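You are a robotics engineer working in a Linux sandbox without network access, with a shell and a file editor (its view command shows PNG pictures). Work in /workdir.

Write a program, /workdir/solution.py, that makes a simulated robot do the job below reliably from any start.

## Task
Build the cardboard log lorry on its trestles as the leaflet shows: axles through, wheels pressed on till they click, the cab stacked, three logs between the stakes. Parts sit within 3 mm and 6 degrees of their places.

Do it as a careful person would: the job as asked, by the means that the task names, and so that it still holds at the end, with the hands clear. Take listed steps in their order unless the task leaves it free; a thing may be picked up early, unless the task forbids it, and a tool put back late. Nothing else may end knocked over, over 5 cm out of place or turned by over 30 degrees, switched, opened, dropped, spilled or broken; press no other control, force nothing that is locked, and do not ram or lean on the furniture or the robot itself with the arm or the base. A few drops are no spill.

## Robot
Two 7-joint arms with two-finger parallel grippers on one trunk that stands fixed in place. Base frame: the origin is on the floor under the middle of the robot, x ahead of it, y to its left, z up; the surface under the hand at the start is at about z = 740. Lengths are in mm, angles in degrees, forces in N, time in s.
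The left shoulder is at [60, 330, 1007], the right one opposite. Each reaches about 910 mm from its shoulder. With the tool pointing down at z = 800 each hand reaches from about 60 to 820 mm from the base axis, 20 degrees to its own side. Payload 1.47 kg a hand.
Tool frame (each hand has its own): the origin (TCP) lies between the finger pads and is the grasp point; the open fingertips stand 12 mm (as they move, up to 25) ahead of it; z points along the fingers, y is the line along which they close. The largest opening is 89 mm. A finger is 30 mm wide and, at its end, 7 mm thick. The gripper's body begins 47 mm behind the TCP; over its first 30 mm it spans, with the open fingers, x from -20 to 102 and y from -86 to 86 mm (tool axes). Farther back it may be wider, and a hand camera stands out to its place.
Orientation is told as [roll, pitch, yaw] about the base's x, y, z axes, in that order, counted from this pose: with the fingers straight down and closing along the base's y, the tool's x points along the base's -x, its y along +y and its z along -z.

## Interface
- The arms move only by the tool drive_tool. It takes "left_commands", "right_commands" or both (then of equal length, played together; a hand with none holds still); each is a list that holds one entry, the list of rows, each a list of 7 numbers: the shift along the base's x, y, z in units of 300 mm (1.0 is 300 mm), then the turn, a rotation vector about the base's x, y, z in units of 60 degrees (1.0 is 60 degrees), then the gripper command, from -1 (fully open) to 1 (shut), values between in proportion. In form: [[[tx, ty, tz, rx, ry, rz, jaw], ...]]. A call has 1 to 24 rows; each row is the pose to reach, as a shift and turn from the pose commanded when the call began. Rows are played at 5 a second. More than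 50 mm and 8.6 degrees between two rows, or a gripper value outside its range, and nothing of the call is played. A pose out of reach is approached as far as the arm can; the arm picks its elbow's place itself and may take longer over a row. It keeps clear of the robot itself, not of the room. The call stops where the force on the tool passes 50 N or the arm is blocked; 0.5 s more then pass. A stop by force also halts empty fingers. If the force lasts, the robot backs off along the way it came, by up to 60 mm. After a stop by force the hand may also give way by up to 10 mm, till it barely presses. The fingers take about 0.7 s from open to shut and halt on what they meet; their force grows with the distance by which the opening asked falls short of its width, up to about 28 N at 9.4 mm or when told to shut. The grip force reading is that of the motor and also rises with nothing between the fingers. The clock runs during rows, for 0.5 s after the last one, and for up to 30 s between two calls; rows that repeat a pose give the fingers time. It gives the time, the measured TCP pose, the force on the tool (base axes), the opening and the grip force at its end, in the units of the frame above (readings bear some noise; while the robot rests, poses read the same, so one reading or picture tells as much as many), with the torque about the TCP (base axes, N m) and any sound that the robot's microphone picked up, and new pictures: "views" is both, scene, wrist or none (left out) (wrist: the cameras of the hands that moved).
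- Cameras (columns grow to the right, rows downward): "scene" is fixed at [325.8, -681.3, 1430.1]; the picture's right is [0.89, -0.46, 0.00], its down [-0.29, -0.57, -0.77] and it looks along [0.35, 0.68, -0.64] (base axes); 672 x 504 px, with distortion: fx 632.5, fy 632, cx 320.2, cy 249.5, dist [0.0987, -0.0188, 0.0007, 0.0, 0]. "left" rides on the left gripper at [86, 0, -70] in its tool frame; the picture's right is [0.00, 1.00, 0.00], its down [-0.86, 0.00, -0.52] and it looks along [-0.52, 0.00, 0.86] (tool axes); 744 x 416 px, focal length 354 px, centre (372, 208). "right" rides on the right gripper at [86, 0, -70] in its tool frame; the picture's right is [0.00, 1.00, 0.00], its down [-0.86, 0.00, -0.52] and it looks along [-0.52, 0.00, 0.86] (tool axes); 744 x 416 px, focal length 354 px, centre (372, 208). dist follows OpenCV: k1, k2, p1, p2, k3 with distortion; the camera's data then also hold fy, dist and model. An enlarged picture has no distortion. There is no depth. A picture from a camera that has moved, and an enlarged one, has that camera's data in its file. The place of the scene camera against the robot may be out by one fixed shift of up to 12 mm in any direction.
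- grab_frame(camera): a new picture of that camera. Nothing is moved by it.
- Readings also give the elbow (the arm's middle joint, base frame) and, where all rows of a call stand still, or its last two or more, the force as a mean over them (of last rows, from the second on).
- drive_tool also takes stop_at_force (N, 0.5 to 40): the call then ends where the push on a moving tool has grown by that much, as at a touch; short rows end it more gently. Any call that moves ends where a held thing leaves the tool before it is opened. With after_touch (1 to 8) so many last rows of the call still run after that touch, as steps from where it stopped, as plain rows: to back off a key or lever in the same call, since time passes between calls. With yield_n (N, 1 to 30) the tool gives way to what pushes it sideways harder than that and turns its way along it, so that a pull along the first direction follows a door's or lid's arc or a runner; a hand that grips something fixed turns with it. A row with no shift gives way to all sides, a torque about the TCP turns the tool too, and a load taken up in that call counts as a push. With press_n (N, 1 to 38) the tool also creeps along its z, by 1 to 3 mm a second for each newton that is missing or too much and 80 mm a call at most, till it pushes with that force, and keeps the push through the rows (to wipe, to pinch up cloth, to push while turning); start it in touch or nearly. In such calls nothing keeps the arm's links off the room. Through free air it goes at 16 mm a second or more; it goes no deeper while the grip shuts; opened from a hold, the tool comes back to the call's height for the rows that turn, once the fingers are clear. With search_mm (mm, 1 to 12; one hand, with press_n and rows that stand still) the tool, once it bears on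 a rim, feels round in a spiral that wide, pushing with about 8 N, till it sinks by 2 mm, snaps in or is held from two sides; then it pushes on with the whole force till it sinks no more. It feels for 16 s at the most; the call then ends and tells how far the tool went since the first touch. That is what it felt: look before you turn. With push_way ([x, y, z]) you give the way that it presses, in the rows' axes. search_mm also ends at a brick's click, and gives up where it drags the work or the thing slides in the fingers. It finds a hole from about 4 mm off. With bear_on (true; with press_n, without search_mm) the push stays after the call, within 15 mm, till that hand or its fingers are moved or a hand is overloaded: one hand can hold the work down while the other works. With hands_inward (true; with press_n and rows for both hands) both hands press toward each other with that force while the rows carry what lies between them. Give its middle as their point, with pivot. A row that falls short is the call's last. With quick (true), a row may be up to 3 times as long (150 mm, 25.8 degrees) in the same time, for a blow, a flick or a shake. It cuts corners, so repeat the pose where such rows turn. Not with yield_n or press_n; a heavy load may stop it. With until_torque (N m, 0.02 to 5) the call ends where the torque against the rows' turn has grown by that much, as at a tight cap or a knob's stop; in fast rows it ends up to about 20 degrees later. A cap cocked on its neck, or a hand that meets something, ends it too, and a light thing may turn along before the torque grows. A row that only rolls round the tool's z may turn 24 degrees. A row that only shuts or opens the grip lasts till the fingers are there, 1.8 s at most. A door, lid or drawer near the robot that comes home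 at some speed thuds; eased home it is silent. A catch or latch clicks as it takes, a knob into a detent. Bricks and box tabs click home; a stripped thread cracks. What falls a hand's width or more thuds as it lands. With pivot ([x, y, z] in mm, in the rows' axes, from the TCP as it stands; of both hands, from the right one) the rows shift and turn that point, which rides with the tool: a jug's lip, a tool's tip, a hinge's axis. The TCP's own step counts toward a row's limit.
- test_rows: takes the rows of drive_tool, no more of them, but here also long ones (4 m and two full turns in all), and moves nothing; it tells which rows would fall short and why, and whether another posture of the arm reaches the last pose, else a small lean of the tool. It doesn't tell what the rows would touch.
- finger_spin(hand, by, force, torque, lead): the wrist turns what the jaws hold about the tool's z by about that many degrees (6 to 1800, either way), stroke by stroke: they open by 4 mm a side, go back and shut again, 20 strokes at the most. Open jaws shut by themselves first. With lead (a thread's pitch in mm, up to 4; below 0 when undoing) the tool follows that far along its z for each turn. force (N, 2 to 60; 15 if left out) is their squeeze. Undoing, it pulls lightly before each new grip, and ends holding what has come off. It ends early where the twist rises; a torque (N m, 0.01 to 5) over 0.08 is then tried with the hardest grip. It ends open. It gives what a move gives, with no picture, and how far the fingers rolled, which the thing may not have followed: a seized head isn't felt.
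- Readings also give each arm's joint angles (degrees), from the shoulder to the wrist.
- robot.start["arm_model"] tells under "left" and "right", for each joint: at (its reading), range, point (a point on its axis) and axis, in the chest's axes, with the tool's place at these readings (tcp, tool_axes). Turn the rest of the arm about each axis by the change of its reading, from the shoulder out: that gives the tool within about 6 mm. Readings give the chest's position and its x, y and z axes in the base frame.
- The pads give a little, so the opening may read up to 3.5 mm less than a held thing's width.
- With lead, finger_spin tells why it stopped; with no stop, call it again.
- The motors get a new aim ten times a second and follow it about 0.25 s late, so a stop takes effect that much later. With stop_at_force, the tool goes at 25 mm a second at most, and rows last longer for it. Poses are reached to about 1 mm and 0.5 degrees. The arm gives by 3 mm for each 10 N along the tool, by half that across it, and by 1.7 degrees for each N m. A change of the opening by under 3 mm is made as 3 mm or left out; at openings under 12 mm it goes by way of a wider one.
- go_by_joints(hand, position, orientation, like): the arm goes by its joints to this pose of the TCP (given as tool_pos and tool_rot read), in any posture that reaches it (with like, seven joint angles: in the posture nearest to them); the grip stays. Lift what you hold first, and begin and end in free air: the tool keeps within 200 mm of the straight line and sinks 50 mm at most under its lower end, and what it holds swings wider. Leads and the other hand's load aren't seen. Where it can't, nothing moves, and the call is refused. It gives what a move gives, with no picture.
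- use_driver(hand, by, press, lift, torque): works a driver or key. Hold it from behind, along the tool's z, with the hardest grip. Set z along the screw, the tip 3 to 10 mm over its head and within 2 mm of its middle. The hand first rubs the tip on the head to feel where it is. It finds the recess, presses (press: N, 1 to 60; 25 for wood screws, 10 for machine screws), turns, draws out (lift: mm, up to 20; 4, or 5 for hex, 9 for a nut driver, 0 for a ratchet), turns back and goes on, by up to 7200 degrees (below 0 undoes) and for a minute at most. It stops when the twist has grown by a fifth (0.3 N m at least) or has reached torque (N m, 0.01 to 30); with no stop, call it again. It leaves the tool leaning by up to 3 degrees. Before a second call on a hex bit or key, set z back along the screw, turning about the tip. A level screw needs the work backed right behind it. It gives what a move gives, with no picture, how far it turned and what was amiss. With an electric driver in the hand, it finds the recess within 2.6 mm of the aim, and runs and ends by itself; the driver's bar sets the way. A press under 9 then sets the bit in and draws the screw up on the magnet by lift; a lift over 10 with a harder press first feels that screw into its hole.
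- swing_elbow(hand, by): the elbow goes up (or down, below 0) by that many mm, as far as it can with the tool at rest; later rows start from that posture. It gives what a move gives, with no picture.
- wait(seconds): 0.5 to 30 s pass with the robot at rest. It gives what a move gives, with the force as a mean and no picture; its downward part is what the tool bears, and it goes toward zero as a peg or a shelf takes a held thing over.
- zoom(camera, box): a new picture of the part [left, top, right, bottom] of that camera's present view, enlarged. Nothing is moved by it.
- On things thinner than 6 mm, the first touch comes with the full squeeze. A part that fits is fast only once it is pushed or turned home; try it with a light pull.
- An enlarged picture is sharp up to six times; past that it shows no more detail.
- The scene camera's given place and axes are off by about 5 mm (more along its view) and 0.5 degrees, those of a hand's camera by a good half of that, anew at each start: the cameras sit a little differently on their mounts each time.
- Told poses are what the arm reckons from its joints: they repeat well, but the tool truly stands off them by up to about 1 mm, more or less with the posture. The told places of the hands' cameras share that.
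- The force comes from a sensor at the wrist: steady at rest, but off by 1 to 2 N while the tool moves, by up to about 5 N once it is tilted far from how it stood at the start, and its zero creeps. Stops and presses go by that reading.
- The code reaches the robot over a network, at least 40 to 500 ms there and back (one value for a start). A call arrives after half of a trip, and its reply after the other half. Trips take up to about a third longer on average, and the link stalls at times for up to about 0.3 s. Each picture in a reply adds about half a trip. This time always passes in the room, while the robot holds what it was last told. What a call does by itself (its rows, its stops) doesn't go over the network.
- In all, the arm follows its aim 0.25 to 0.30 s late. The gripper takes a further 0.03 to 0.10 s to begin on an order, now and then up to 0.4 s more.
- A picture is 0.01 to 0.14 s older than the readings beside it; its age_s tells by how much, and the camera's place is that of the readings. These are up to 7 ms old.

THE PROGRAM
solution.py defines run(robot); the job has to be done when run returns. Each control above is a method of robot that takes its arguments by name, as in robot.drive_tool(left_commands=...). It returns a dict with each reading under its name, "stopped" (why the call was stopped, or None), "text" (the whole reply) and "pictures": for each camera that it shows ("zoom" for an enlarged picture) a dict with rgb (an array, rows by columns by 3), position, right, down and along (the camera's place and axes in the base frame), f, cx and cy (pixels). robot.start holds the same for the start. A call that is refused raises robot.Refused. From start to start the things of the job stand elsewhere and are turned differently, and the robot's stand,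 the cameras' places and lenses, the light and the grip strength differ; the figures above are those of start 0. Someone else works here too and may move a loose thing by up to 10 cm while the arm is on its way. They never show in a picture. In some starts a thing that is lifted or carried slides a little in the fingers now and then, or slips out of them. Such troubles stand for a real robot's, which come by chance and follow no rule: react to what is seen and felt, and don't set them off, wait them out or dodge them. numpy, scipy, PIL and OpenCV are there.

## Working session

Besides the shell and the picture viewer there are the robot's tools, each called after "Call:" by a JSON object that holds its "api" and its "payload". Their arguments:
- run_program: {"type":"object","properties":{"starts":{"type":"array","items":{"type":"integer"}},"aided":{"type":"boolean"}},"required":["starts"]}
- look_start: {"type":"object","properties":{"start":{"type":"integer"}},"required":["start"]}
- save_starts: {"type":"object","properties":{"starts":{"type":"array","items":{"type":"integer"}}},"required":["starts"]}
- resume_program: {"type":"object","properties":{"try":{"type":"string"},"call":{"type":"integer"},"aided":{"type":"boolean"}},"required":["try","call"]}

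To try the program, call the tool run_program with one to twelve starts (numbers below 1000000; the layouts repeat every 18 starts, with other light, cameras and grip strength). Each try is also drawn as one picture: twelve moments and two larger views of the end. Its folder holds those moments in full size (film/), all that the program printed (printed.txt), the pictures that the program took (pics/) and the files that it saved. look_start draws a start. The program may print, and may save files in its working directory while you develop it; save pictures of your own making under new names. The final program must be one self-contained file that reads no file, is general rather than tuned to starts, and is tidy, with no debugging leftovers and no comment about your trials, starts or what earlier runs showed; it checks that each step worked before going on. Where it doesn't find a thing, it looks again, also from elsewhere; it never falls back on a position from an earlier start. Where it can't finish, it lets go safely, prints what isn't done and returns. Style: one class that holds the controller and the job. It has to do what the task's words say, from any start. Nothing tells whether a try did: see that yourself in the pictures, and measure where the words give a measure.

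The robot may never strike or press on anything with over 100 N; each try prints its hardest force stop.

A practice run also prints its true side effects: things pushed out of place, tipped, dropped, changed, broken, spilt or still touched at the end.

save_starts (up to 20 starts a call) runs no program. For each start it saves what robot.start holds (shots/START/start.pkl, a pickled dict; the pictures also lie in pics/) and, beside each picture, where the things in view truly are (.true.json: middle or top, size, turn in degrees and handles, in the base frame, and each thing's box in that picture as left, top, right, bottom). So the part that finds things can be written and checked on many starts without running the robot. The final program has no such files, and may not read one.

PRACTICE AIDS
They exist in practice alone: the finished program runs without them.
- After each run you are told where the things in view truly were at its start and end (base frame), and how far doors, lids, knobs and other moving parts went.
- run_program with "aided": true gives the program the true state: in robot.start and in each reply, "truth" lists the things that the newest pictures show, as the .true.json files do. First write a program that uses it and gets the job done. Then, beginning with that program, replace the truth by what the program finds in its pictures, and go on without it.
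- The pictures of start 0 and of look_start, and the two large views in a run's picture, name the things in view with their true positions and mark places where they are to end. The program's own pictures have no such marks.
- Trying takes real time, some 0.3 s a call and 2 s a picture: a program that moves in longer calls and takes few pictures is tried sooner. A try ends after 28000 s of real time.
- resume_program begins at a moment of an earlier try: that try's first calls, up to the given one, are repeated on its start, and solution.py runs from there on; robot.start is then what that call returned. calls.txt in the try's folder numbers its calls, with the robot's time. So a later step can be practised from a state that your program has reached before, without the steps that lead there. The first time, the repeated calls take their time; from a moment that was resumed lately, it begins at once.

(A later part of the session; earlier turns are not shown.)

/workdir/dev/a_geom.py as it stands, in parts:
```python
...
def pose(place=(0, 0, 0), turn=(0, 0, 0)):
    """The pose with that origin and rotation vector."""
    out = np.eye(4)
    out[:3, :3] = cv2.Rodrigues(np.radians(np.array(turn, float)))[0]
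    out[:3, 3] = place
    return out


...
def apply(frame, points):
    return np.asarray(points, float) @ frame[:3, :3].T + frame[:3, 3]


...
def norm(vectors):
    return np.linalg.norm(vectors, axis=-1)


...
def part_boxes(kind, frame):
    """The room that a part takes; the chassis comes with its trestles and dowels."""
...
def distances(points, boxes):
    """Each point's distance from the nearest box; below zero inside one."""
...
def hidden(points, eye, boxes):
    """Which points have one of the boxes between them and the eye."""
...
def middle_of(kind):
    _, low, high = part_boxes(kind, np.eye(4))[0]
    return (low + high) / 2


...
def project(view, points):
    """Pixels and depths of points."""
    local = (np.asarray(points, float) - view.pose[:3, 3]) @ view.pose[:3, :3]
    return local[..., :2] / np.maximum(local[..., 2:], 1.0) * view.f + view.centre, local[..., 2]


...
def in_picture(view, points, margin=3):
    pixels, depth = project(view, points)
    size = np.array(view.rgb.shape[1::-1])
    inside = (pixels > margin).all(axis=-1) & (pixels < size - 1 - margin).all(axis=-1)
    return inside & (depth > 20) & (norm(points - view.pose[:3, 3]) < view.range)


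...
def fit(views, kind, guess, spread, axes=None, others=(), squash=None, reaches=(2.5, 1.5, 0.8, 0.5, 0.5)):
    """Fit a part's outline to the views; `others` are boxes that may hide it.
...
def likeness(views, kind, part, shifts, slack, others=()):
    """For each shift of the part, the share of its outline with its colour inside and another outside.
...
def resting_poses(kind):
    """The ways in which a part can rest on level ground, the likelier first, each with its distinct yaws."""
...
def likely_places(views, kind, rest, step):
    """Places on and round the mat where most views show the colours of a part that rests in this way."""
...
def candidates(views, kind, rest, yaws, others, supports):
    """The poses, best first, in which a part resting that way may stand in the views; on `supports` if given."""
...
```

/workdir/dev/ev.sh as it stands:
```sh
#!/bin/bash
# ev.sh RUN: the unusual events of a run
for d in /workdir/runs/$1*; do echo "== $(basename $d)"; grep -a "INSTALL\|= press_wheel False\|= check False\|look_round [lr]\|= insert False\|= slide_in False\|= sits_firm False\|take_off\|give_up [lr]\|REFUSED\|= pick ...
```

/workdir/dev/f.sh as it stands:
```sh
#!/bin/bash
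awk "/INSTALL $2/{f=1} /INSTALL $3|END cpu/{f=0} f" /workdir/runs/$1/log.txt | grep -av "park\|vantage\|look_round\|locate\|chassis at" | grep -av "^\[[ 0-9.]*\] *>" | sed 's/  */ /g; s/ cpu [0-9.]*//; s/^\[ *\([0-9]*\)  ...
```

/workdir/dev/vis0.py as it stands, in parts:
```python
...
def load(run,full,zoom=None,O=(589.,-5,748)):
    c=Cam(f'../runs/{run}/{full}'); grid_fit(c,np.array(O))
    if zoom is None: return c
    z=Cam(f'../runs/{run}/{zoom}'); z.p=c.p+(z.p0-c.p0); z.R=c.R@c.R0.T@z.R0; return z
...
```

Call:
{"api": "run_program", "payload": {"starts": [71,73,76,81], "aided": true}}

```text
start 71: the program ran to its end; ended at 1812 s after 990 calls; force stops 0; side effects: none; picture: runs/052_start71/film.png
truly, at the start (base frame, mm): wheel axle middle [609.0, 147.0, 770.0], turned -90.0 degrees; wheel axle middle [684.0, 147.0, 770.0], turned -90.0 degrees; bonnet middle [650.0, -276.0, 759.0], turned -5.0 degrees; window block middle [452.0, -365.0, 758.0], turned -179.0 degrees; cab roof middle [519.0, -325.0, 760.0], turned -90.0 degrees; stake middle [537.0, -180.0, 773.0], turned -90.0 degrees; stake middle [537.0, -224.0, 773.0], turned -90.0 degrees; stake middle [493.0, -180.0, 773.0], turned -90.0 degrees; stake middle [493.0, -224.0, 773.0], turned -90.0 degrees; log middle [517.0, 245.0, 761.0], turned -90.0 degrees; log middle [517.0, 180.0, 761.0], turned -90.0 degrees; log middle [517.0, 115.0, 761.0], turned -90.0 degrees; wheel middle [609.0, -214.0, 770.0], turned 61.0 degrees; wheel middle [684.0, -214.0, 770.0], turned 61.0 degrees; lorry chassis middle [614.0, -55.0, 803.0], turned -90.0 degrees; lorry board middle [589.0, -55.0, 763.0], turned -90.0 degrees
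truly, at the end (base frame, mm): wheel axle middle [552.0, -54.0, 771.0], turned 180.0 degrees; wheel axle middle [676.0, -56.0, 771.0], turned 180.0 degrees; bonnet middle [550.0, -54.0, 804.0], turned -90.0 degrees; window block middle [562.0, -55.0, 825.0], turned -90.0 degrees; cab roof middle [562.0, -55.0, 839.0], turned -90.0 degrees; stake middle [618.0, -32.0, 807.0], turned -145.0 degrees; stake middle [686.0, -31.0, 807.0], turned -33.0 degrees; stake middle [618.0, -80.0, 807.0], turned -85.0 degrees; log middle [652.0, -57.0, 819.0], turned -91.0 degrees; log middle [652.0, -46.0, 803.0], turned 90.0 degrees; log middle [653.0, -67.0, 802.0], turned 89.0 degrees; wheel middle [676.0, -95.0, 770.0], turned 180.0 degrees; lorry chassis middle [614.0, -55.0, 803.0], turned -90.0 degrees; lorry board middle [589.0, -55.0, 763.0], turned -90.0 degrees
FAILED no wheel was found
FAILED the stake 4 could not be fitted
The lorry is built.

start 73: the program ran to its end; ended at 1700 s after 892 calls; force stops 0; side effects: none; picture: runs/052_start73/film.png
truly, at the start (base frame, mm): wheel axle middle [509.0, 147.0, 770.0], turned -94.0 degrees; wheel axle middle [584.0, 147.0, 770.0], turned -94.0 degrees; bonnet middle [625.0, -147.0, 759.0], turned 154.0 degrees; window block middle [575.0, -321.0, 758.0], turned 89.0 degrees; cab roof middle [419.0, -325.0, 760.0], turned -90.0 degrees; stake middle [437.0, -180.0, 773.0], turned -90.0 degrees; stake middle [437.0, -224.0, 773.0], turned -90.0 degrees; stake middle [393.0, -180.0, 773.0], turned -90.0 degrees; stake middle [393.0, -224.0, 773.0], turned -90.0 degrees; log middle [417.0, 245.0, 761.0], turned -90.0 degrees; log middle [417.0, 180.0, 761.0], turned -90.0 degrees;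 log middle [417.0, 115.0, 761.0], turned -90.0 degrees; wheel middle [509.0, -214.0, 770.0], turned 164.0 degrees; wheel middle [584.0, -214.0, 770.0], turned 164.0 degrees; lorry chassis middle [514.0, -55.0, 803.0], turned -90.0 degrees; lorry board middle [489.0, -55.0, 763.0], turned -90.0 degrees
truly, at the end (base frame, mm): wheel axle middle [576.0, -54.0, 771.0], turned 0.0 degrees; wheel axle middle [452.0, -55.0, 771.0], turned 0.0 degrees; bonnet middle [450.0, -55.0, 804.0], turned -90.0 degrees; window block middle [462.0, -55.0, 825.0], turned 90.0 degrees; cab roof middle [462.0, -55.0, 839.0], turned -90.0 degrees; stake middle [518.0, -31.0, 807.0], turned -124.0 degrees; stake middle [518.0, -79.0, 807.0], turned -14.0 degrees; stake middle [586.0, -30.0, 807.0], turned -114.0 degrees; stake middle [586.0, -78.0, 807.0], turned -136.0 degrees; log middle [551.0, -55.0, 820.0], turned 91.0 degrees; log middle [553.0, -46.0, 802.0], turned -89.0 degrees; log middle [552.0, -65.0, 802.0], turned -89.0 degrees; wheel middle [576.0, -93.0, 770.0], turned 0.0 degrees; lorry chassis middle [514.0, -55.0, 803.0], turned -90.0 degrees; lorry board middle [489.0, -55.0, 763.0], turned -90.0 degrees
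FAILED no wheel was found
The lorry is built.

start 76: the program ran to its end; ended at 2631 s after 1095 calls; force stops 0; side effects: none; picture: runs/052_start76/film.png
truly, at the start (base frame, mm): wheel axle middle [609.0, 197.0, 770.0], turned -94.0 degrees; wheel axle middle [684.0, 197.0, 770.0], turned -94.0 degrees; bonnet middle [738.0, -233.0, 759.0], turned 109.0 degrees; window block middle [589.0, -275.0, 758.0], turned -90.0 degrees; cab roof middle [519.0, -275.0, 760.0], turned -90.0 degrees; stake middle [537.0, -130.0, 773.0], turned -90.0 degrees; stake middle [537.0, -174.0, 773.0], turned -90.0 degrees; stake middle [493.0, -130.0, 773.0], turned -90.0 degrees; stake middle [493.0, -174.0, 773.0], turned -90.0 degrees; log middle [517.0, 295.0, 761.0], turned -90.0 degrees; log middle [517.0, 230.0, 761.0], turned -90.0 degrees; log middle [517.0, 165.0, 761.0], turned -90.0 degrees; wheel middle [609.0, -164.0, 770.0], turned 150.0 degrees; wheel middle [684.0, -164.0, 770.0], turned 150.0 degrees; lorry chassis middle [614.0, -5.0, 803.0], turned -90.0 degrees; lorry board middle [589.0, -5.0, 763.0], turned -90.0 degrees
truly, at the end (base frame, mm): wheel axle middle [552.0, -4.0, 771.0], turned -180.0 degrees; wheel axle middle [676.0, -4.0, 771.0], turned 0.0 degrees; bonnet middle [550.0, -4.0, 804.0], turned -90.0 degrees; window block middle [562.0, -5.0, 825.0], turned -90.0 degrees; cab roof middle [562.0, -5.0, 839.0], turned -90.0 degrees; stake middle [686.0, 20.0, 807.0], turned -82.0 degrees; stake middle [618.0, 20.0, 807.0], turned -92.0 degrees; stake middle [619.0, -30.0, 807.0], turned -85.0 degrees; log middle [652.0, -4.0, 818.0], turned -90.0 degrees; log middle [652.0, 7.0, 802.0], turned 90.0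 degrees; log middle [653.0, -16.0, 802.0], turned -90.0 degrees; wheel middle [677.0, -44.0, 771.0], turned -180.0 degrees; lorry chassis middle [614.0, -4.0, 803.0], turned -90.0 degrees; lorry board middle [589.0, -5.0, 763.0], turned -90.0 degrees
FAILED the stake 4 could not be fitted
The lorry is built.

start 81: the program ran to its end; ended at 1372 s after 806 calls; force stops 0; side effects: none; picture: runs/052_start81/film.png
truly, at the start (base frame, mm): wheel axle middle [609.0, 197.0, 770.0], turned -91.0 degrees; wheel axle middle [684.0, 197.0, 770.0], turned -91.0 degrees; bonnet middle [680.0, -94.0, 759.0], turned 154.0 degrees; window block middle [460.0, -33.0, 758.0], turned 83.0 degrees; cab roof middle [519.0, -275.0, 760.0], turned -90.0 degrees; stake middle [537.0, -130.0, 773.0], turned -90.0 degrees; stake middle [537.0, -174.0, 773.0], turned -90.0 degrees; stake middle [493.0, -130.0, 773.0], turned -90.0 degrees; stake middle [493.0, -174.0, 773.0], turned -90.0 degrees; log middle [517.0, 295.0, 761.0], turned -90.0 degrees; log middle [517.0, 230.0, 761.0], turned -90.0 degrees; log middle [517.0, 165.0, 761.0], turned -90.0 degrees; wheel middle [609.0, -164.0, 770.0], turned 78.0 degrees; wheel middle [684.0, -164.0, 770.0], turned 78.0 degrees; lorry chassis middle [614.0, -5.0, 803.0], turned -90.0 degrees; lorry board middle [589.0, -5.0, 763.0], turned -90.0 degrees
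truly, at the end (base frame, mm): wheel axle middle [552.0, -4.0, 771.0], turned 180.0 degrees; wheel axle middle [676.0, -5.0, 771.0], turned 180.0 degrees; bonnet middle [551.0, -4.0, 804.0], turned -90.0 degrees; window block middle [562.0, -4.0, 825.0], turned 90.0 degrees; cab roof middle [562.0, -4.0, 839.0], turned 90.0 degrees; stake middle [618.0, 20.0, 807.0], turned -139.0 degrees; stake middle [686.0, 20.0, 807.0], turned -94.0 degrees; stake middle [618.0, -29.0, 807.0], turned -45.0 degrees; stake middle [686.0, -29.0, 807.0], turned -36.0 degrees; log middle [652.0, -5.0, 819.0], turned 90.0 degrees; log middle [652.0, 7.0, 802.0], turned -90.0 degrees; log middle [653.0, -16.0, 803.0], turned -90.0 degrees; wheel middle [676.0, -44.0, 771.0], turned 180.0 degrees; lorry chassis middle [614.0, -4.0, 803.0], turned -90.0 degrees; lorry board middle [589.0, -5.0, 763.0], turned -90.0 degrees
The lorry is built.
```

```bash
cd /workdir/dev && for d in ../runs/052_*; do echo "== $d"; grep -a "INSTALL\|FAILED\|DROP\|TRUE" $d/log.txt | sed 's/  */ /g' | cut -c1-170 | awk '/INSTALL/{h=$0; n=0; next} /TRUE/{n++; if(n==3) print h, "  ...", $0} /FAILED/{print}' ; done
```

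```text
== ../runs/052_start71
[ 210 348.1] ==== INSTALL rear wheel   ... [ 331 513.8] TRUE ['wheel'] [('wheel', [88.0, -40.0, 23.0], 179.0, 90)]
[ 370 607.6] FAILED no wheel was found
[ 606 939.3] ==== INSTALL stake 3   ... [ 655 1068.1] TRUE ['stake'] [('stake', [-40.0, -81.0, 25.0], -138.0, 0)]
[ 826 1571.6] FAILED the stake 4 could not be fitted
== ../runs/052_start73
[ 195 403.2] ==== INSTALL rear wheel   ... [ 324 631.9] TRUE ['wheel'] [('wheel', [85.0, -40.0, 22.0], -1.0, 90)]
[ 365 746.8] FAILED no wheel was found
== ../runs/052_start76
[ 470 797.3] ==== INSTALL stake 2   ... [ 525 955.3] TRUE ['stake'] [('stake', [23.0, -39.0, 3.0], 2.0, 90)]
[ 682 1382.3] ==== INSTALL stake 4   ... [ 724 1520.6] TRUE ['stake'] [('stake', [24.0, -39.0, 3.0], 1.0, 90)]
[ 915 2353.6] FAILED the stake 4 could not be fitted
== ../runs/052_start81
[ 553 904.8] ==== INSTALL stake 4   ... [ 595 1043.4] TRUE ['stake'] [('stake', [8.0, -93.0, 25.0], -36.0, 0)]
```

```bash
cd /workdir/dev && ./f.sh 052_start71 "rear wheel" "bonnet" | cut -c1-190 | head -90
```

```text
210 ==== INSTALL rear wheel
210 pick wheel[ 95. -158.9 21.9] plan(right 3.9 w44 room 4.6 pick y-90 l45 put y-90 l45)
213 fit#22 wheel at [ 95.27 -159.83 22.17] d [ 0.27 -0.96 0.26] r [ 0.06 -0. 0.34] q 0.92 n 46
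217 = pick True
217 insert right rear wheel
218 DROP wheel [ 91.8 -125.99 63.93] 6 12
220 = insert False
220 give_up right rear wheel
220 put_back right
220 lose right
220 let_go right loose
221 forget wheel[ 88.3 -92.3 64.6]
222 forget wheel[ 88.3 -92.3 64.6]
222 = give_up False
222 search wheel [ 91.59 -134.41 50.22]
231 TRUE ['wheel'] [('wheel', [92.0, -153.0, 16.0], 93.0, 180)]
231 find wheel 0.8s [([91.1, -153.4, 15.2], 0.0, 90.0)]
231 pick wheel[ 91.1 -153.4 15.2] plan(right 25.7 w44 room 3.0 pick y110 l30 put y-90 l59)
234 fit#23 wheel at [ 90.66 -153.01 15.45] d [-0.4 0.35 0.27] r [0.23 0.12 0.02] q 0.76 n 74
238 = pick True
238 insert right rear wheel
 [ 86.18 -40.16 27.82]] list0
241 measure right
245 fit#24 held wheel at [ 86.01 -69.93 25.14] d [ 0.47 -0.14 -0.68] r [ 0.47 0.45 -0.34] q 0.68 n 124 0.4s
245 = measure list2
247 fit#26 axle at [86.64 37.85 23.27] d [ 0.07 -1.47 0.07] r [-0.03 0. 0.05] q 0.83 n 59
247 brace left [86.6 37.9 23.3] 0.50
250 = brace True
250 slide_in right [ 86.5 -67.4 30.9] [-0.01 -1. -0. ] 10.80 5.00
255 = slide_in True
255 let_go right fitted
257 = insert True
257 press_wheel right rear wheel
257 brace left [86.6 37.9 23.3] 0.30
258 = brace True
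258 brace right [ 86.6 -47.1 24.4] 1
261 = brace True
279 = press_wheel False
279 check right rear wheel
282 fit#28 wheel at [ 86.68 -40.56 25.04] d [-0.02 1.19 0.7 ] r [ 0.86 -0.01 -0.02] q 0.64 n 63
282 offset wheel [-0.11 0.28 1.48] 1.52 mm 0.1 deg
282 = check True
282 press_wheel right rear wheel
282 brace left [87.5 37.4 23. ] 0.30
285 = brace True
285 brace right [ 86.6 -40.6 23.6] 1
288 = brace True
303 = press_wheel False
303 check right rear wheel
306 fit#30 wheel at [ 86.51 -41.23 22.94] d [-0.13 0.82 -1.34] r [ 1. -0.02 -0.06] q 0.62 n 61
306 offset wheel [-0. 0.65 -0.56] 0.85 mm 0.0 deg
306 = check True
306 take_off rear wheel
306 pick wheel[ 86.5 -41.2 23.5] plan(right 27.3 w44 room 0.2 pick y-97 l60 put y-40 l30)
309 fit#31 wheel at [ 86.94 -40.89 23.25] d [ 0.43 0.34 -0.25] r [ 0.03 -0. -0.12] q 0.65 n 64
312 forget wheel[ 86.9 -40.9 23.3]
312 = pick False
312 = take_off True
312 search wheel [ 88.63 -123.45 30.18]
321 TRUE ['wheel'] [('wheel', [87.0, -41.0, 22.0], 179.0, 90)]
321 find wheel 5.5s []
331 TRUE ['wheel'] [('wheel', [88.0, -40.0, 23.0], 179.0, 90)]
331 find wheel 7.1s []
334 gbj None [0.8, -5.3, -5.0, 122.4, -0.9, 63.1, -103.9] [499.2, -364.7, 969.5]
342 TRUE ['wheel'] [('wheel', [87.0, -41.0, 22.0], 179.0, 90)]
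342 find wheel 4.4s []
353 TRUE ['wheel'] [('wheel', [88.0, -40.0, 22.0], 179.0, 90)]
353 find wheel 4.2s []
363 TRUE ['wheel'] [('wheel', [87.0, -41.0, 22.0], 179.0, 90)]
363 find wheel 4.9s []
365 gbj None [-0.2, -5.5, -4.1, 122.7, -0.8, 62.8, -103.7] [498.6, -364.7, 969.0]
370 TRUE ['wheel'] [('wheel', [87.0, -41.0, 22.0], 179.0, 90)]
370 find wheel 1.1s []
370 = search None
370 FAILED no wheel was found
```

```bash
cd /workdir/dev && cat f.sh; W=900 ./ev.sh 052_start73 | head -8; W=500 ./ev.sh 052_start71 | head -8
```

```text
#!/bin/bash
awk "/INSTALL $2/{f=1} /INSTALL $3|END cpu/{f=0} f" /workdir/runs/$1/log.txt | grep -av "park\|vantage\|look_round\|locate\|chassis at" | grep -av "^\[[ 0-9.]*\] *>" | sed 's/  */ /g; s/ cpu [0-9.]*//; s/^\[ *\([0-9]*\) [0-9.]*\]/\1/' | cut -c1-${4:-150}
== 052_start73

20 # front axle: 20 set_aside bonnet[ 130.9 -103. -0.4] plan(right 1.1 w56 ro | 27 put_back right | 42 = insert False | 42 give_up left front axle | 42 put_back left | 44 search axle [ 28.82 194.27 54.49] | 44 look_round left [ 28.82 194.27] | 54 = look_round list4 | 
84 # rear axle: 94 = insert False | 94 give_up left rear axle | 94 put_back left | 96 search axle [ 52.31 194.73 49.54] | 96 look_round left [ 40. 194.73] | 105 = look_round list4 | 
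134 # front wheel: 144 = insert False | 144 give_up right front wheel | 144 put_back right | 146 search wheel [ 16.53 -163.11 59.44] | 146 look_round right [ 16.53 -163.11] | 155 = look_round list4 | 
195 # rear wheel: 205 = insert False | 205 give_up right rear wheel | 205 put_back right | 207 search wheel [ 93.11 -145.89 49.77] | 207 look_round right [ 40. -145.89] | 216 = look_round list4 | 263 = press_wheel False | 266 look_round right [ 86.51 -39.75 24.38] | 276 = look_round list4 | 296 = press_wheel False | 299 take_off rear wheel | 305 = pick False | 305 = take_off True | 305 search wheel [ 91.2 -134.55 32.63] | 305 look_round right [ 40. -134.55] | 314 = look_round list4 | 314 look_round right (-10, -200.00) | 324 = look_round list4 | 324 look_round left (-10, 200.00) | 334 = look_round list4 | 334 look_round right (0, 0) | 345 = look_round list4 | 345 look_round right (70, -130.00) | 355 = look_round list4 | 355 look_round left (70, 130.00) | 365 = look_round list4 | 
365 # bonnet: 375 heard: thud | 376 = insert False | 376 give_up right bonnet | 376 put_back right | 378 search bonnet [ -8.78 -200.98 80.7 ] | 378 look_round right [ -8.78 -200.98] | 389 = look_round list4 | 
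414 # window: 423 heard: thud | 424 = insert False | 424 give_up right window | 424 put_back right | 426 search window [ 58.69 -202.29 80.03] | 426 look_round right [ 40. -202.29] | 437 = look_round list4 | 
== 052_start71

20 # front axle: 20 set_aside bonnet[ 62. -209.1 -0.3] plan(right 0.4 w56 roo | 27 put_back right | 42 = insert False | 42 give_up left front axle | 42 put_back left | 44 search axle [ 28.47 194.11 59.4 ] | 44 look_round left [ 28.47 194.11] | 54 = look_round list4 | 
83 # rear axle: 90 put_back left | 106 = insert False | 106 give_up left rear axle | 106 put_back left | 108 search axle [-64.89 137.8 49.48] | 108 look_round left [-60. 137.8] | 117 = look_round list4 | 
149 # front wheel: 159 = insert False | 159 give_up right front wheel | 159 put_back right | 161 search wheel [ 13.97 -158.85 59.68] | 161 look_round right [ 13.97 -158.85] | 170 = look_round list4 | 
210 # rear wheel: 220 = insert False | 220 give_up right rear wheel | 220 put_back right | 222 search wheel [ 91.59 -134.41 50.22] | 222 look_round right [ 40. -134.41] | 231 = look_round list4 | 278 stopped in row 2 (right hand): the arm was blocked; the  | 278 stopped in row 2 (right hand): the arm was blocked; the  | 279 = press_wheel False | 302 stopped in row 2 (left hand): the arm was blocked; the c | 302 stopped in row 2 (left hand): the arm was blocked; the c | 303 = press_wheel False | 
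370 # bonnet: 380 = insert False | 380 give_up right bonnet | 380 put_back right | 382 search bonnet [ 60.02 -232.07 63.95] | 382 look_round right [ 40. -232.07] | 393 = look_round list4 | 
418 # window: 427 heard: thud | 428 = insert False | 428 give_up right window | 428 put_back right | 430 search window [-119.43 -259.71 79.4 ] | 430 look_round right [ -60. -250.] | 441 = look_round list4 | 
```

```bash
cd /workdir/dev && awk '/take_off rear wheel/{f=1} /search wheel/{if(f) exit} f' ../runs/052_start71/log.txt | sed 's/  */ /g' | cut -c1-230; awk '/take_off rear wheel/{f=1} /search wheel/{if(f) exit} f' ../runs/052_start73/log.txt | sed 's/  */ /g' | cut -c1-230; grep -al "take_off .* wheel" ../runs/*/log.txt
```

```text
[ 306 467.5] take_off rear wheel
[ 306 467.5] pick wheel[ 86.5 -41.2 23.5] plan(right 27.3 w44 room 0.2 pick y-97 l60 put y-40 l30)
[ 307 470.9] >R6 [ 93.21 -60.67 76.53] y-97 l60 err [0.3 1.16 0.01] F [ 0.5 -0.6 1. ] w 68.0 g 0.1 j -10 54 18 -111 stops so far: 2
[ 309 470.9] fit#31 wheel at [ 86.94 -40.89 23.25] d [ 0.43 0.34 -0.25] r [ 0.03 -0. -0.12] q 0.65 n 64
[ 310 472.6] >R1 [ 92.26 -62.35 53.52] y-97 l60 err [ 0.63 0.28 -0.09] F [ 0.49 -0.2 1.6 ] w 53.0 g 0.1 j -10 56 18 -113 stops so far: 2
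[ 311 474.5] >R5 [ 88.23 -62.36 32.11] y-97 l60 err [ 1.08 -0.68 2.04] F [ 0.69 -0.3 1.6 ] w 53.0 g 0.3 j -9 58 17 -115 4.0 stopped in row 5 (right hand): the force on the tool changed by as much as was asked; the commanded pose n
[ 312 475.9] >R4 [ 94.61 -61.13 71.83] y-97 l60 err [-0.56 1.33 0.33] F [ 0.6 -0.3 1.3] w 53.0 g 0.1 j -9 54 17 -111 stops so far: 2
[ 312 475.9] forget wheel[ 86.9 -40.9 23.3]
[ 312 475.9] = pick False cpu 0.3
[ 312 475.9] = take_off True cpu 1.1
[ 299 577.3] take_off rear wheel
[ 299 577.3] pick wheel[ 86.3 -40.4 23.7] plan(right 14.5 w44 room 0.6 pick y-91 l45 put y-90 l31)
[ 300 581.5] >R2 [ 85.08 -63.29 77.41] y-91 l45 err [-0.91 -0.56 -0.4 ] F [-0.2 -1.2 0.1] w 68.0 g 0.1 j 8 26 0 -126 
[ 302 581.5] fit#30 wheel at [ 86.58 -40.02 23.81] d [0.3 0.37 0.12] r [-0.64 0.01 -0.36] q 0.74 n 37
[ 303 583.8] >R1 [ 86.2 -62.14 60.94] y-91 l44 err [-0.87 -0.48 0.35] F [ 0.2 -1.3 0.2] w 53.2 g 0.1 j 9 28 1 -128 
[ 304 585.7] >R5 [ 86.29 -62.44 45.04] y-91 l44 err [-0.73 -0.7 9.21] F [-0.2 -2.1 0.7] w 53.2 g 0.1 j 8 31 1 -129 4.0 stopped in row 5 (right hand): the force on the tool changed by as much as was asked; the commanded pose now li
[ 305 587.4] >R4 [ 86.1 -62.33 85.04] y-91 l44 err [-0.19 0.11 0. ] F [ 0. -1.2 0.4] w 53.2 g 0.0 j 8 26 1 -125 
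[ 305 587.4] forget wheel[ 86.6 -40. 23.8]
[ 305 587.4] = pick False cpu 0.2
[ 305 587.4] = take_off True cpu 0.5
../runs/052_start71/log.txt
../runs/052_start73/log.txt
```

```bash
cd /workdir/dev && ./f.sh 052_start71 "stake 3" "log 1" | grep -a "INSTALL\|pick \|TRUE\|DROP\|find\|plan_aside\|FAILED" | cut -c1-150 | head -50; echo; ./f.sh 052_start76 "stake 4" "log 1" | grep -a "INSTALL\|pick \|TRUE\|DROP\|find\|plan_aside\|FAILED" | cut -c1-150 | head -36
```

```text
606 ==== INSTALL stake 3
606 pick stake[ -96. -125. 25.] plan(right 0.1 w6 room 22.5 pick y110 l0 put y120 l0)
614 = pick True
615 DROP stake [-43.21 -81.27 102.1 ] 11 21
629 TRUE ['stake'] [('stake', [-38.0, -81.0, 25.0], -138.0, 0)]
629 find stake 40.6s [([97.5, 18.2, 72.6], 0.1, 98.5)]
629 pick stake[97.5 18.2 72.6] plan(left 4.0 w6 room 3.6 pick y100 l11 put y100 l20)
637 = pick False
645 TRUE ['stake'] [('stake', [-40.0, -81.0, 25.0], -138.0, 0)]
645 find stake 16.3s []
655 TRUE ['stake'] [('stake', [-40.0, -81.0, 25.0], -138.0, 0)]
655 find stake 42.2s [([39.1, 33.3, 43.6], 89.4, 1.1)]
655 pick stake[ -96. -169. 25.1] plan(right 0.1 w6 room 23.2 pick y-60 l0 put y-50 l0)
662 = pick True
679 ==== INSTALL stake 4
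679 plan_aside stake[39.1 33.3 43.6]
679 = plan_aside plan(left 89.8 w6 room -1.6 pick y180 l40 put y-90 l0)
679 pick stake[39.1 33.3 43.6] plan(right 95.5 w6 room -2.2 pick y11 l48 put y-80 l60)
687 = pick False
693 plan_aside stake[39.1 33.3 43.6]
693 = plan_aside plan(left 90.1 w6 room -1.6 pick y180 l40 put y-90 l0)
693 pick stake[39.1 33.3 43.6] plan(right 95.5 w6 room -2.2 pick y11 l48 put y-80 l60)
703 = pick False
709 plan_aside stake[39.1 33.3 43.6]
709 = plan_aside plan(left 90.1 w6 room -1.6 pick y180 l40 put y-90 l0)
709 pick stake[39.1 33.3 43.6] plan(right 95.5 w6 room -2.2 pick y11 l48 put y-80 l60)
718 = pick False
724 plan_aside stake[39.1 33.3 43.6]
724 = plan_aside plan(left 90.1 w6 room -1.6 pick y180 l40 put y-90 l0)
724 pick stake[39.1 33.3 43.6] plan(right 95.5 w6 room -2.2 pick y11 l48 put y-80 l60)
734 = pick False
741 plan_aside stake[39.1 33.3 43.6]
741 = plan_aside plan(left 90.0 w6 room -1.6 pick y180 l40 put y-90 l0)
741 pick stake[39.1 33.3 43.6] plan(right 95.5 w6 room -2.2 pick y11 l48 put y-80 l60)
750 = pick False
756 plan_aside stake[39.1 33.3 43.6]
756 = plan_aside plan(left 90.1 w6 room -1.6 pick y180 l40 put y-90 l0)
756 pick stake[39.1 33.3 43.6] plan(right 95.5 w6 room -2.2 pick y11 l48 put y-80 l60)
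765 = pick False
771 plan_aside stake[39.1 33.3 43.6]
771 = plan_aside plan(left 90.1 w6 room -1.6 pick y180 l40 put y-90 l0)
771 pick stake[39.1 33.3 43.6] plan(right 95.5 w6 room -2.2 pick y11 l48 put y-80 l60)
780 = pick False
786 plan_aside stake[39.1 33.3 43.6]
786 = plan_aside plan(left 90.0 w6 room -1.6 pick y180 l40 put y-90 l0)
786 pick stake[39.1 33.3 43.6] plan(right 95.5 w6 room -2.2 pick y11 l48 put y-80 l60)
796 = pick False
802 plan_aside stake[39.1 33.3 43.6]
802 = plan_aside plan(left 90.0 w6 room -1.6 pick y180 l40 put y-90 l0)
802 pick stake[39.1 33.3 43.6] plan(right 95.5 w6 room -2.2 pick y11 l48 put y-80 l60)

682 ==== INSTALL stake 4
682 pick stake[ 27.2 -43.1 10.5] plan(right 63.2 w6 room -1.0 pick y-146 l50 put y90 l60)
690 = pick False
699 TRUE ['stake'] [('stake', [24.0, -40.0, 2.0], 1.0, 90)]
699 find stake 43.1s []
709 TRUE ['stake'] [('stake', [23.0, -39.0, 3.0], 1.0, 90)]
709 find stake 38.6s [([24.8, -39.6, 4.1], 136.7, 4.6)]
709 plan_aside stake[ 24.8 -39.6 4.1]
709 = plan_aside plan(right 103.4 w6 room -1.5 pick y-142 l44 put y180 l45)
709 pick stake[ 24.8 -39.6 4.1] plan(right 102.9 w6 room -1.5 pick y-142 l44 put y110 l45)
715 = pick False
724 TRUE ['stake'] [('stake', [24.0, -39.0, 3.0], 1.0, 90)]
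724 find stake 45.9s []
734 TRUE ['stake'] [('stake', [23.0, -40.0, 3.0], 1.0, 90)]
734 find stake 40.7s [([38.4, -25.1, 2.7], 136.5, 3.0)]
734 plan_aside stake[ 38.4 -25.1 2.7]
734 = plan_aside plan(right 344.1 w6 room -6.1 pick y-134 l30 put y180 l0)
734 set_aside stake[ 38.4 -25.1 2.7] plan(right 344.1 w6 room -6.1 pick y-134 l30 put y180 l0)
734 pick stake[ 38.4 -25.1 2.7] plan(right 344.1 w6 room -6.1 pick y-134 l30 put y180 l0)
737 = pick False
744 TRUE ['stake'] [('stake', [23.0, -40.0, 3.0], 1.0, 90)]
744 find stake 37.1s []
754 TRUE ['stake'] [('stake', [22.0, -40.0, 3.0], 1.0, 90)]
754 find stake 41.4s [([24.9, -39.5, 4.1], 136.4, 4.2)]
754 plan_aside stake[ 24.9 -39.5 4.1]
754 = plan_aside plan(right 116.6 w6 room -1.7 pick y-140 l32 put y180 l30)
754 pick stake[ 24.9 -39.5 4.1] plan(right 117.4 w6 room -1.7 pick y-140 l32 put y90 l60)
762 = pick False
771 TRUE ['stake'] [('stake', [20.0, -38.0, 3.0], -43.0, 90)]
771 find stake 42.4s []
781 TRUE ['stake'] [('stake', [18.0, -36.0, 3.0], -43.0, 90)]
781 find stake 38.8s [([20.0, -35.0, 4.2], 137.7, 5.0)]
781 plan_aside stake[ 20. -35. 4.2]
781 = plan_aside plan(right 183.1 w6 room -5.5 pick y-145 l45 put y180 l30)
781 pick stake[ 20. -35. 4.2] plan(right 183.9 w6 room -5.5 pick y-145 l45 put y90 l60)
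787 = pick False
```

```bash
cd /workdir/dev && cat t_stock.py | head -50; grep -a -c "TRUE" ../runs/052_start71/log.txt; grep -a "TRUE" ../runs/052_start71/log.txt | nl | grep stake | cut -c1-140
```

```text
import pickle, sys, glob, time
from multiprocessing import Pool
exec(open(sys.argv[1]).read()); exec(open('b_kit.py').read())
def one(f):
    vs, miss, new, chassis, parts, holders, world = pickle.load(open(f, 'rb'))
    for v in vs: v.rgb = v.rgb.astype(np.float32)
    things = [s for p in [chassis] + parts if p.state != 'held' for s in part_boxes(p.kind, p.pose)]
    out = []
    for kind in miss:
        t = time.process_time()
        n = KIT[kind] - sum(p.kind == kind for p in parts)
        got = find(vs, kind, n, things, things + holders)
        tr = [t_[1] for t_ in new if t_[0] == kind]
        errs = [min([norm(apply(g, centre_of(kind)) - p) for p in tr], default=999) for g in got]
        out.append((f[8:], kind, len(tr), [round(float(e)) for e in errs], round(time.process_time() - t)))
    return out
if __name__ == '__main__':
    cv2.setNumThreads(1)
    fs = sorted(sum((glob.glob('../runs/' + g) for g in sys.argv[3:]), []))
    res = sum(Pool().map(one, fs, 1), [])
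    pickle.dump(res, open(sys.argv[2], 'wb'))
    print(len(res), 'good', sum(any(e < 9 for e in r[3]) for r in res), 'false', sum(any(e >= 9 for e in r[3]) for r in res), 'none', sum(r[2] > 0 and not r[3] for r in res), 'max t', max(r[4] for r in res))
21
    14	[ 536  849.8]   TRUE ['stake'] [('stake', [-51.0, -125.0, 25.0], -153.0, 0)]
    15	[ 582  914.9]   TRUE ['stake'] [('stake', [-51.0, -169.0, 25.0], -44.0, 0)]
    16	[ 629  976.9]   TRUE ['stake'] [('stake', [-38.0, -81.0, 25.0], -138.0, 0)]
    17	[ 645 1034.6]   TRUE ['stake'] [('stake', [-40.0, -81.0, 25.0], -138.0, 0)]
    18	[ 655 1068.1]   TRUE ['stake'] [('stake', [-40.0, -81.0, 25.0], -138.0, 0)]
```

```bash
cd /workdir/dev && cat > x_up.py <<'EOF'
import pickle
exec(open('a_geom.py').read()); exec(open('b_kit.py').read())
ims=[]
for n in (16,17,18):
    vs, miss, new, chassis, parts, holders, world = pickle.load(open(f'../runs/052_start71/stock{n}.pkl', 'rb'))
    for v in vs: v.rgb = v.rgb.astype(np.float32)
    things = [s for p in [chassis] + parts if p.state != 'held' for s in part_boxes(p.kind, p.pose)]
    rest, yaws = resting_poses('stake')[0]
    p = new[0][1]
    pl = likely_places(vs, 'stake', rest, 1.8)
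    print(n, p, 'places near', (norm(pl - p) < 5).sum(), 'inpic', [bool(in_picture(v, p)) for v in vs], [bool(hidden(p[None], v.pose[:3,3], v.blockers)[0]) for v in vs])
    g = pose(p*[1,1,0]) @ rest
    part, share, c = fit(vs, 'stake', g, (8,8,6,8,8,8), others=things, reaches=(6,4,3,2,1.2,.8))
    print(part[:3,3], share, c, likeness(vs, 'stake', part, np.zeros((1,3)), 1.5, things))
    if n == 16:
        for v in vs:
            u = project(v, p)[0].astype(int)
            im = cv2.copyMakeBorder(v.rgb.clip(0,255).astype(np.uint8), 80,80,80,80, cv2.BORDER_CONSTANT)
            u = np.clip(u, 0, [743,415])
            ims.append(cv2.resize(im[u[1]:u[1]+160, u[0]:u[0]+160], (320,320)))
cv2.imwrite('m.jpg', np.hstack(ims)[..., ::-1])
EOF
python x_up.py
```

```text
16 [-37.98472574 -81.21758278  25.29183034] places near 5 inpic [True, True, True, True] [False, False, False, False]
[-39.41049878 -80.54832193  25.03357595] 0.9175627240143369 256 (array([0.6554318]), 282)
17 [-39.78593427 -80.78340926  24.93782417] places near 4 inpic [True, True] [False, False]
[-39.91197964 -80.59547483  27.73967621] 0.96 72 (array([0.80981531]), 76)
18 [-39.83731516 -80.8470999   25.16796801] places near 0 inpic [False, False, True, False] [False, False, False, False]
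[-39.47596309 -80.73990625  25.57441158] 0.5892857142857143 33 (array([0.67022875]), 56)
```

View /workdir/dev/m.jpg

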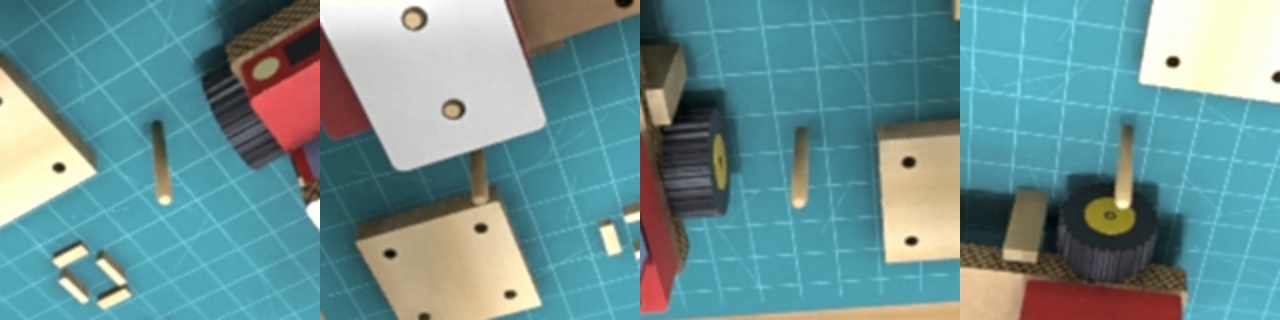

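```bash
cd /workdir/dev && cat > x_up2.py <<'EOF'
import pickle
exec(open('a_geom.py').read()); exec(open('b_kit.py').read())
vs, miss, new, chassis, parts, holders, world = pickle.load(open(f'../runs/052_start71/stock16.pkl', 'rb'))
for v in vs: v.rgb = v.rgb.astype(np.float32)
things = [s for p in [chassis] + parts if p.state != 'held' for s in part_boxes(p.kind, p.pose)]
rest, yaws = resting_poses('stake')[0]
c = candidates(vs, 'stake', rest, yaws, things, ())
print(len(c))
for g in c[:12]:
    part, share, n = fit(vs, 'stake', g, (8,8,6,8,8,8), others=things, reaches=(6,4,3,2,1.2,.8))
    print(g[:3,3], likeness(vs,'stake',g,np.zeros((1,3)),1.5), likeness(vs,'stake',g,np.zeros((1,3)),1.5, things), part[:3,3].round(1), round(share,2), likeness(vs,'stake',part,np.zeros((1,3)),1.5, things))
print([ (p.kind, p.state, p.pose[:3,3].round(1)) for p in parts if p.kind=='stake'])
EOF
python x_up2.py; nproc; ls ../runs | grep -c .; ls ../runs/*/stock*.pkl | wc -l
```

```text
36
[122.   10.2  25. ] (array([0.5464794]), 152) (array([0.47201297]), 80) [120.3   8.9  24.3] 0.22 (array([0.34832131]), 58)
[96.8 19.2 25. ] (array([0.50480898]), 152) (array([0.84248186]), 46) [97.8 18.8 26. ] 0.48 (array([0.81893642]), 44)
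[28.4 21.  25. ] (array([0.49860222]), 266) (array([0.88289392]), 58) [27.9 21.3 20.3] 0.89 (array([0.75]), 30)
[ -97.6 -164.4   25. ] (array([0.47407236]), 304) (array([0.43146093]), 252) [ -96.1 -169.2   25. ] 0.79 (array([0.81005309]), 266)
[ 96.8 -22.2  25. ] (array([0.42793871]), 170) (array([0.76423083]), 76) [ 97.2 -22.7  21.4] 0.5 (array([0.65789474]), 76)
[ 48.2 -34.8  25. ] (array([0.33937529]), 258) (array([0.49546389]), 126) [ 46.7 -35.1  23.1] 0.44 (array([0.49871638]), 134)
[37.4 19.2 25. ] (array([0.38505735]), 234) (array([0.4204609]), 68) [35.9 21.  25.2] 0.31 (array([0.52262734]), 80)
[-151.6   84.    25. ] (array([0.30334035]), 164) (array([0.30334035]), 164) [-154.5   84.4   21.3] 0.19 (array([0.26729693]), 152)
[  3.2 -36.6  25. ] (array([0.37585374]), 304) (array([0.46637017]), 176) [  3.5 -38.8  29.1] 0.35 (array([0.43714321]), 228)
[ 30.2 -20.4  25. ] (array([0.34955316]), 304) (array([0.36563485]), 122) [ 30.1 -20.8  20.6] 0.52 (array([0.72727273]), 110)
[ -0.4 -36.6  25. ] (array([0.34296491]), 304) (array([0.42100483]), 172) [ -2.9 -36.   24.3] 0.37 (array([0.43430582]), 176)
[-155.2 -281.4   25. ] (array([0.33428827]), 194) (array([0.33428827]), 194) [-155.8 -279.7   26.6] 0.24 (array([0.29052834]), 194)
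[('stake', 'loose', array([ -96. , -169. ,   25.1])), ('stake', 'fitted', array([28.7, 23.7, 59. ])), ('stake', 'fitted', array([95.7, 25. , 59.2]))]
2
133
377
```

```bash
cd /workdir/dev && cat >> x_up2.py <<'EOF'
print('----')
p = np.array([-39.4,-80.5,25])
pl = likely_places(vs, 'stake', rest, 1.8)
for q in pl[norm(pl-p)<6]:
    print(q, likeness(vs,'stake',pose(q*[1,1,0])@rest,np.zeros((1,3)),1.5), distances(q[None], things))
print([k for k,g in enumerate(c) if norm(g[:3,3]-p)<6])
EOF
python x_up2.py | sed -n '/----/,$p'
```

```text
----
[-40.  -81.6  25. ] (array([0.48684211]), 304) [33.06503768]
[-40.  -79.8  25. ] (array([0.58803346]), 304) [31.26508605]
[-38.2 -83.4  25. ] (array([0.35793693]), 304) [34.8780958]
[-38.2 -81.6  25. ] (array([0.51915304]), 304) [33.07814417]
[-38.2 -79.8  25. ] (array([0.5]), 304) [31.27819254]
[]
```

```bash
cd /workdir/dev && cat >> x_up2.py <<'EOF'
print('++++')
pl = pl[distances(pl, things) > 0]
t = (pl[:, :2]//36 == p[:2]//36).all(axis=1)
group = pl[t]; centre = group.mean(axis=0); print(len(group), centre, group.min(0), group.max(0))
part = pose(centre) @ pose(-apply(rest, middle_of('stake'))) @ rest
s = likeness(vs, 'stake', part, group-centre, 1.5)[0]
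for k in np.argsort(-s)[:5]: print(group[k], s[k])
print([g[:3,3] for g in c if norm(g[:3,3]-p)<40])
EOF
python x_up2.py | sed -n '/++++/,$p'
```

```text
++++
5 [-38.92 -81.24  25.  ] [-40.  -83.4  25. ] [-38.2 -79.8  25. ]
[-40.  -79.8  25. ] 0.5879254341125488
[-38.2 -81.6  25. ] 0.5191631066171747
[-38.2 -79.8  25. ] 0.5
[-40.  -81.6  25. ] 0.48026315789473684
[-38.2 -83.4  25. ] 0.36680084153225545
[]
```

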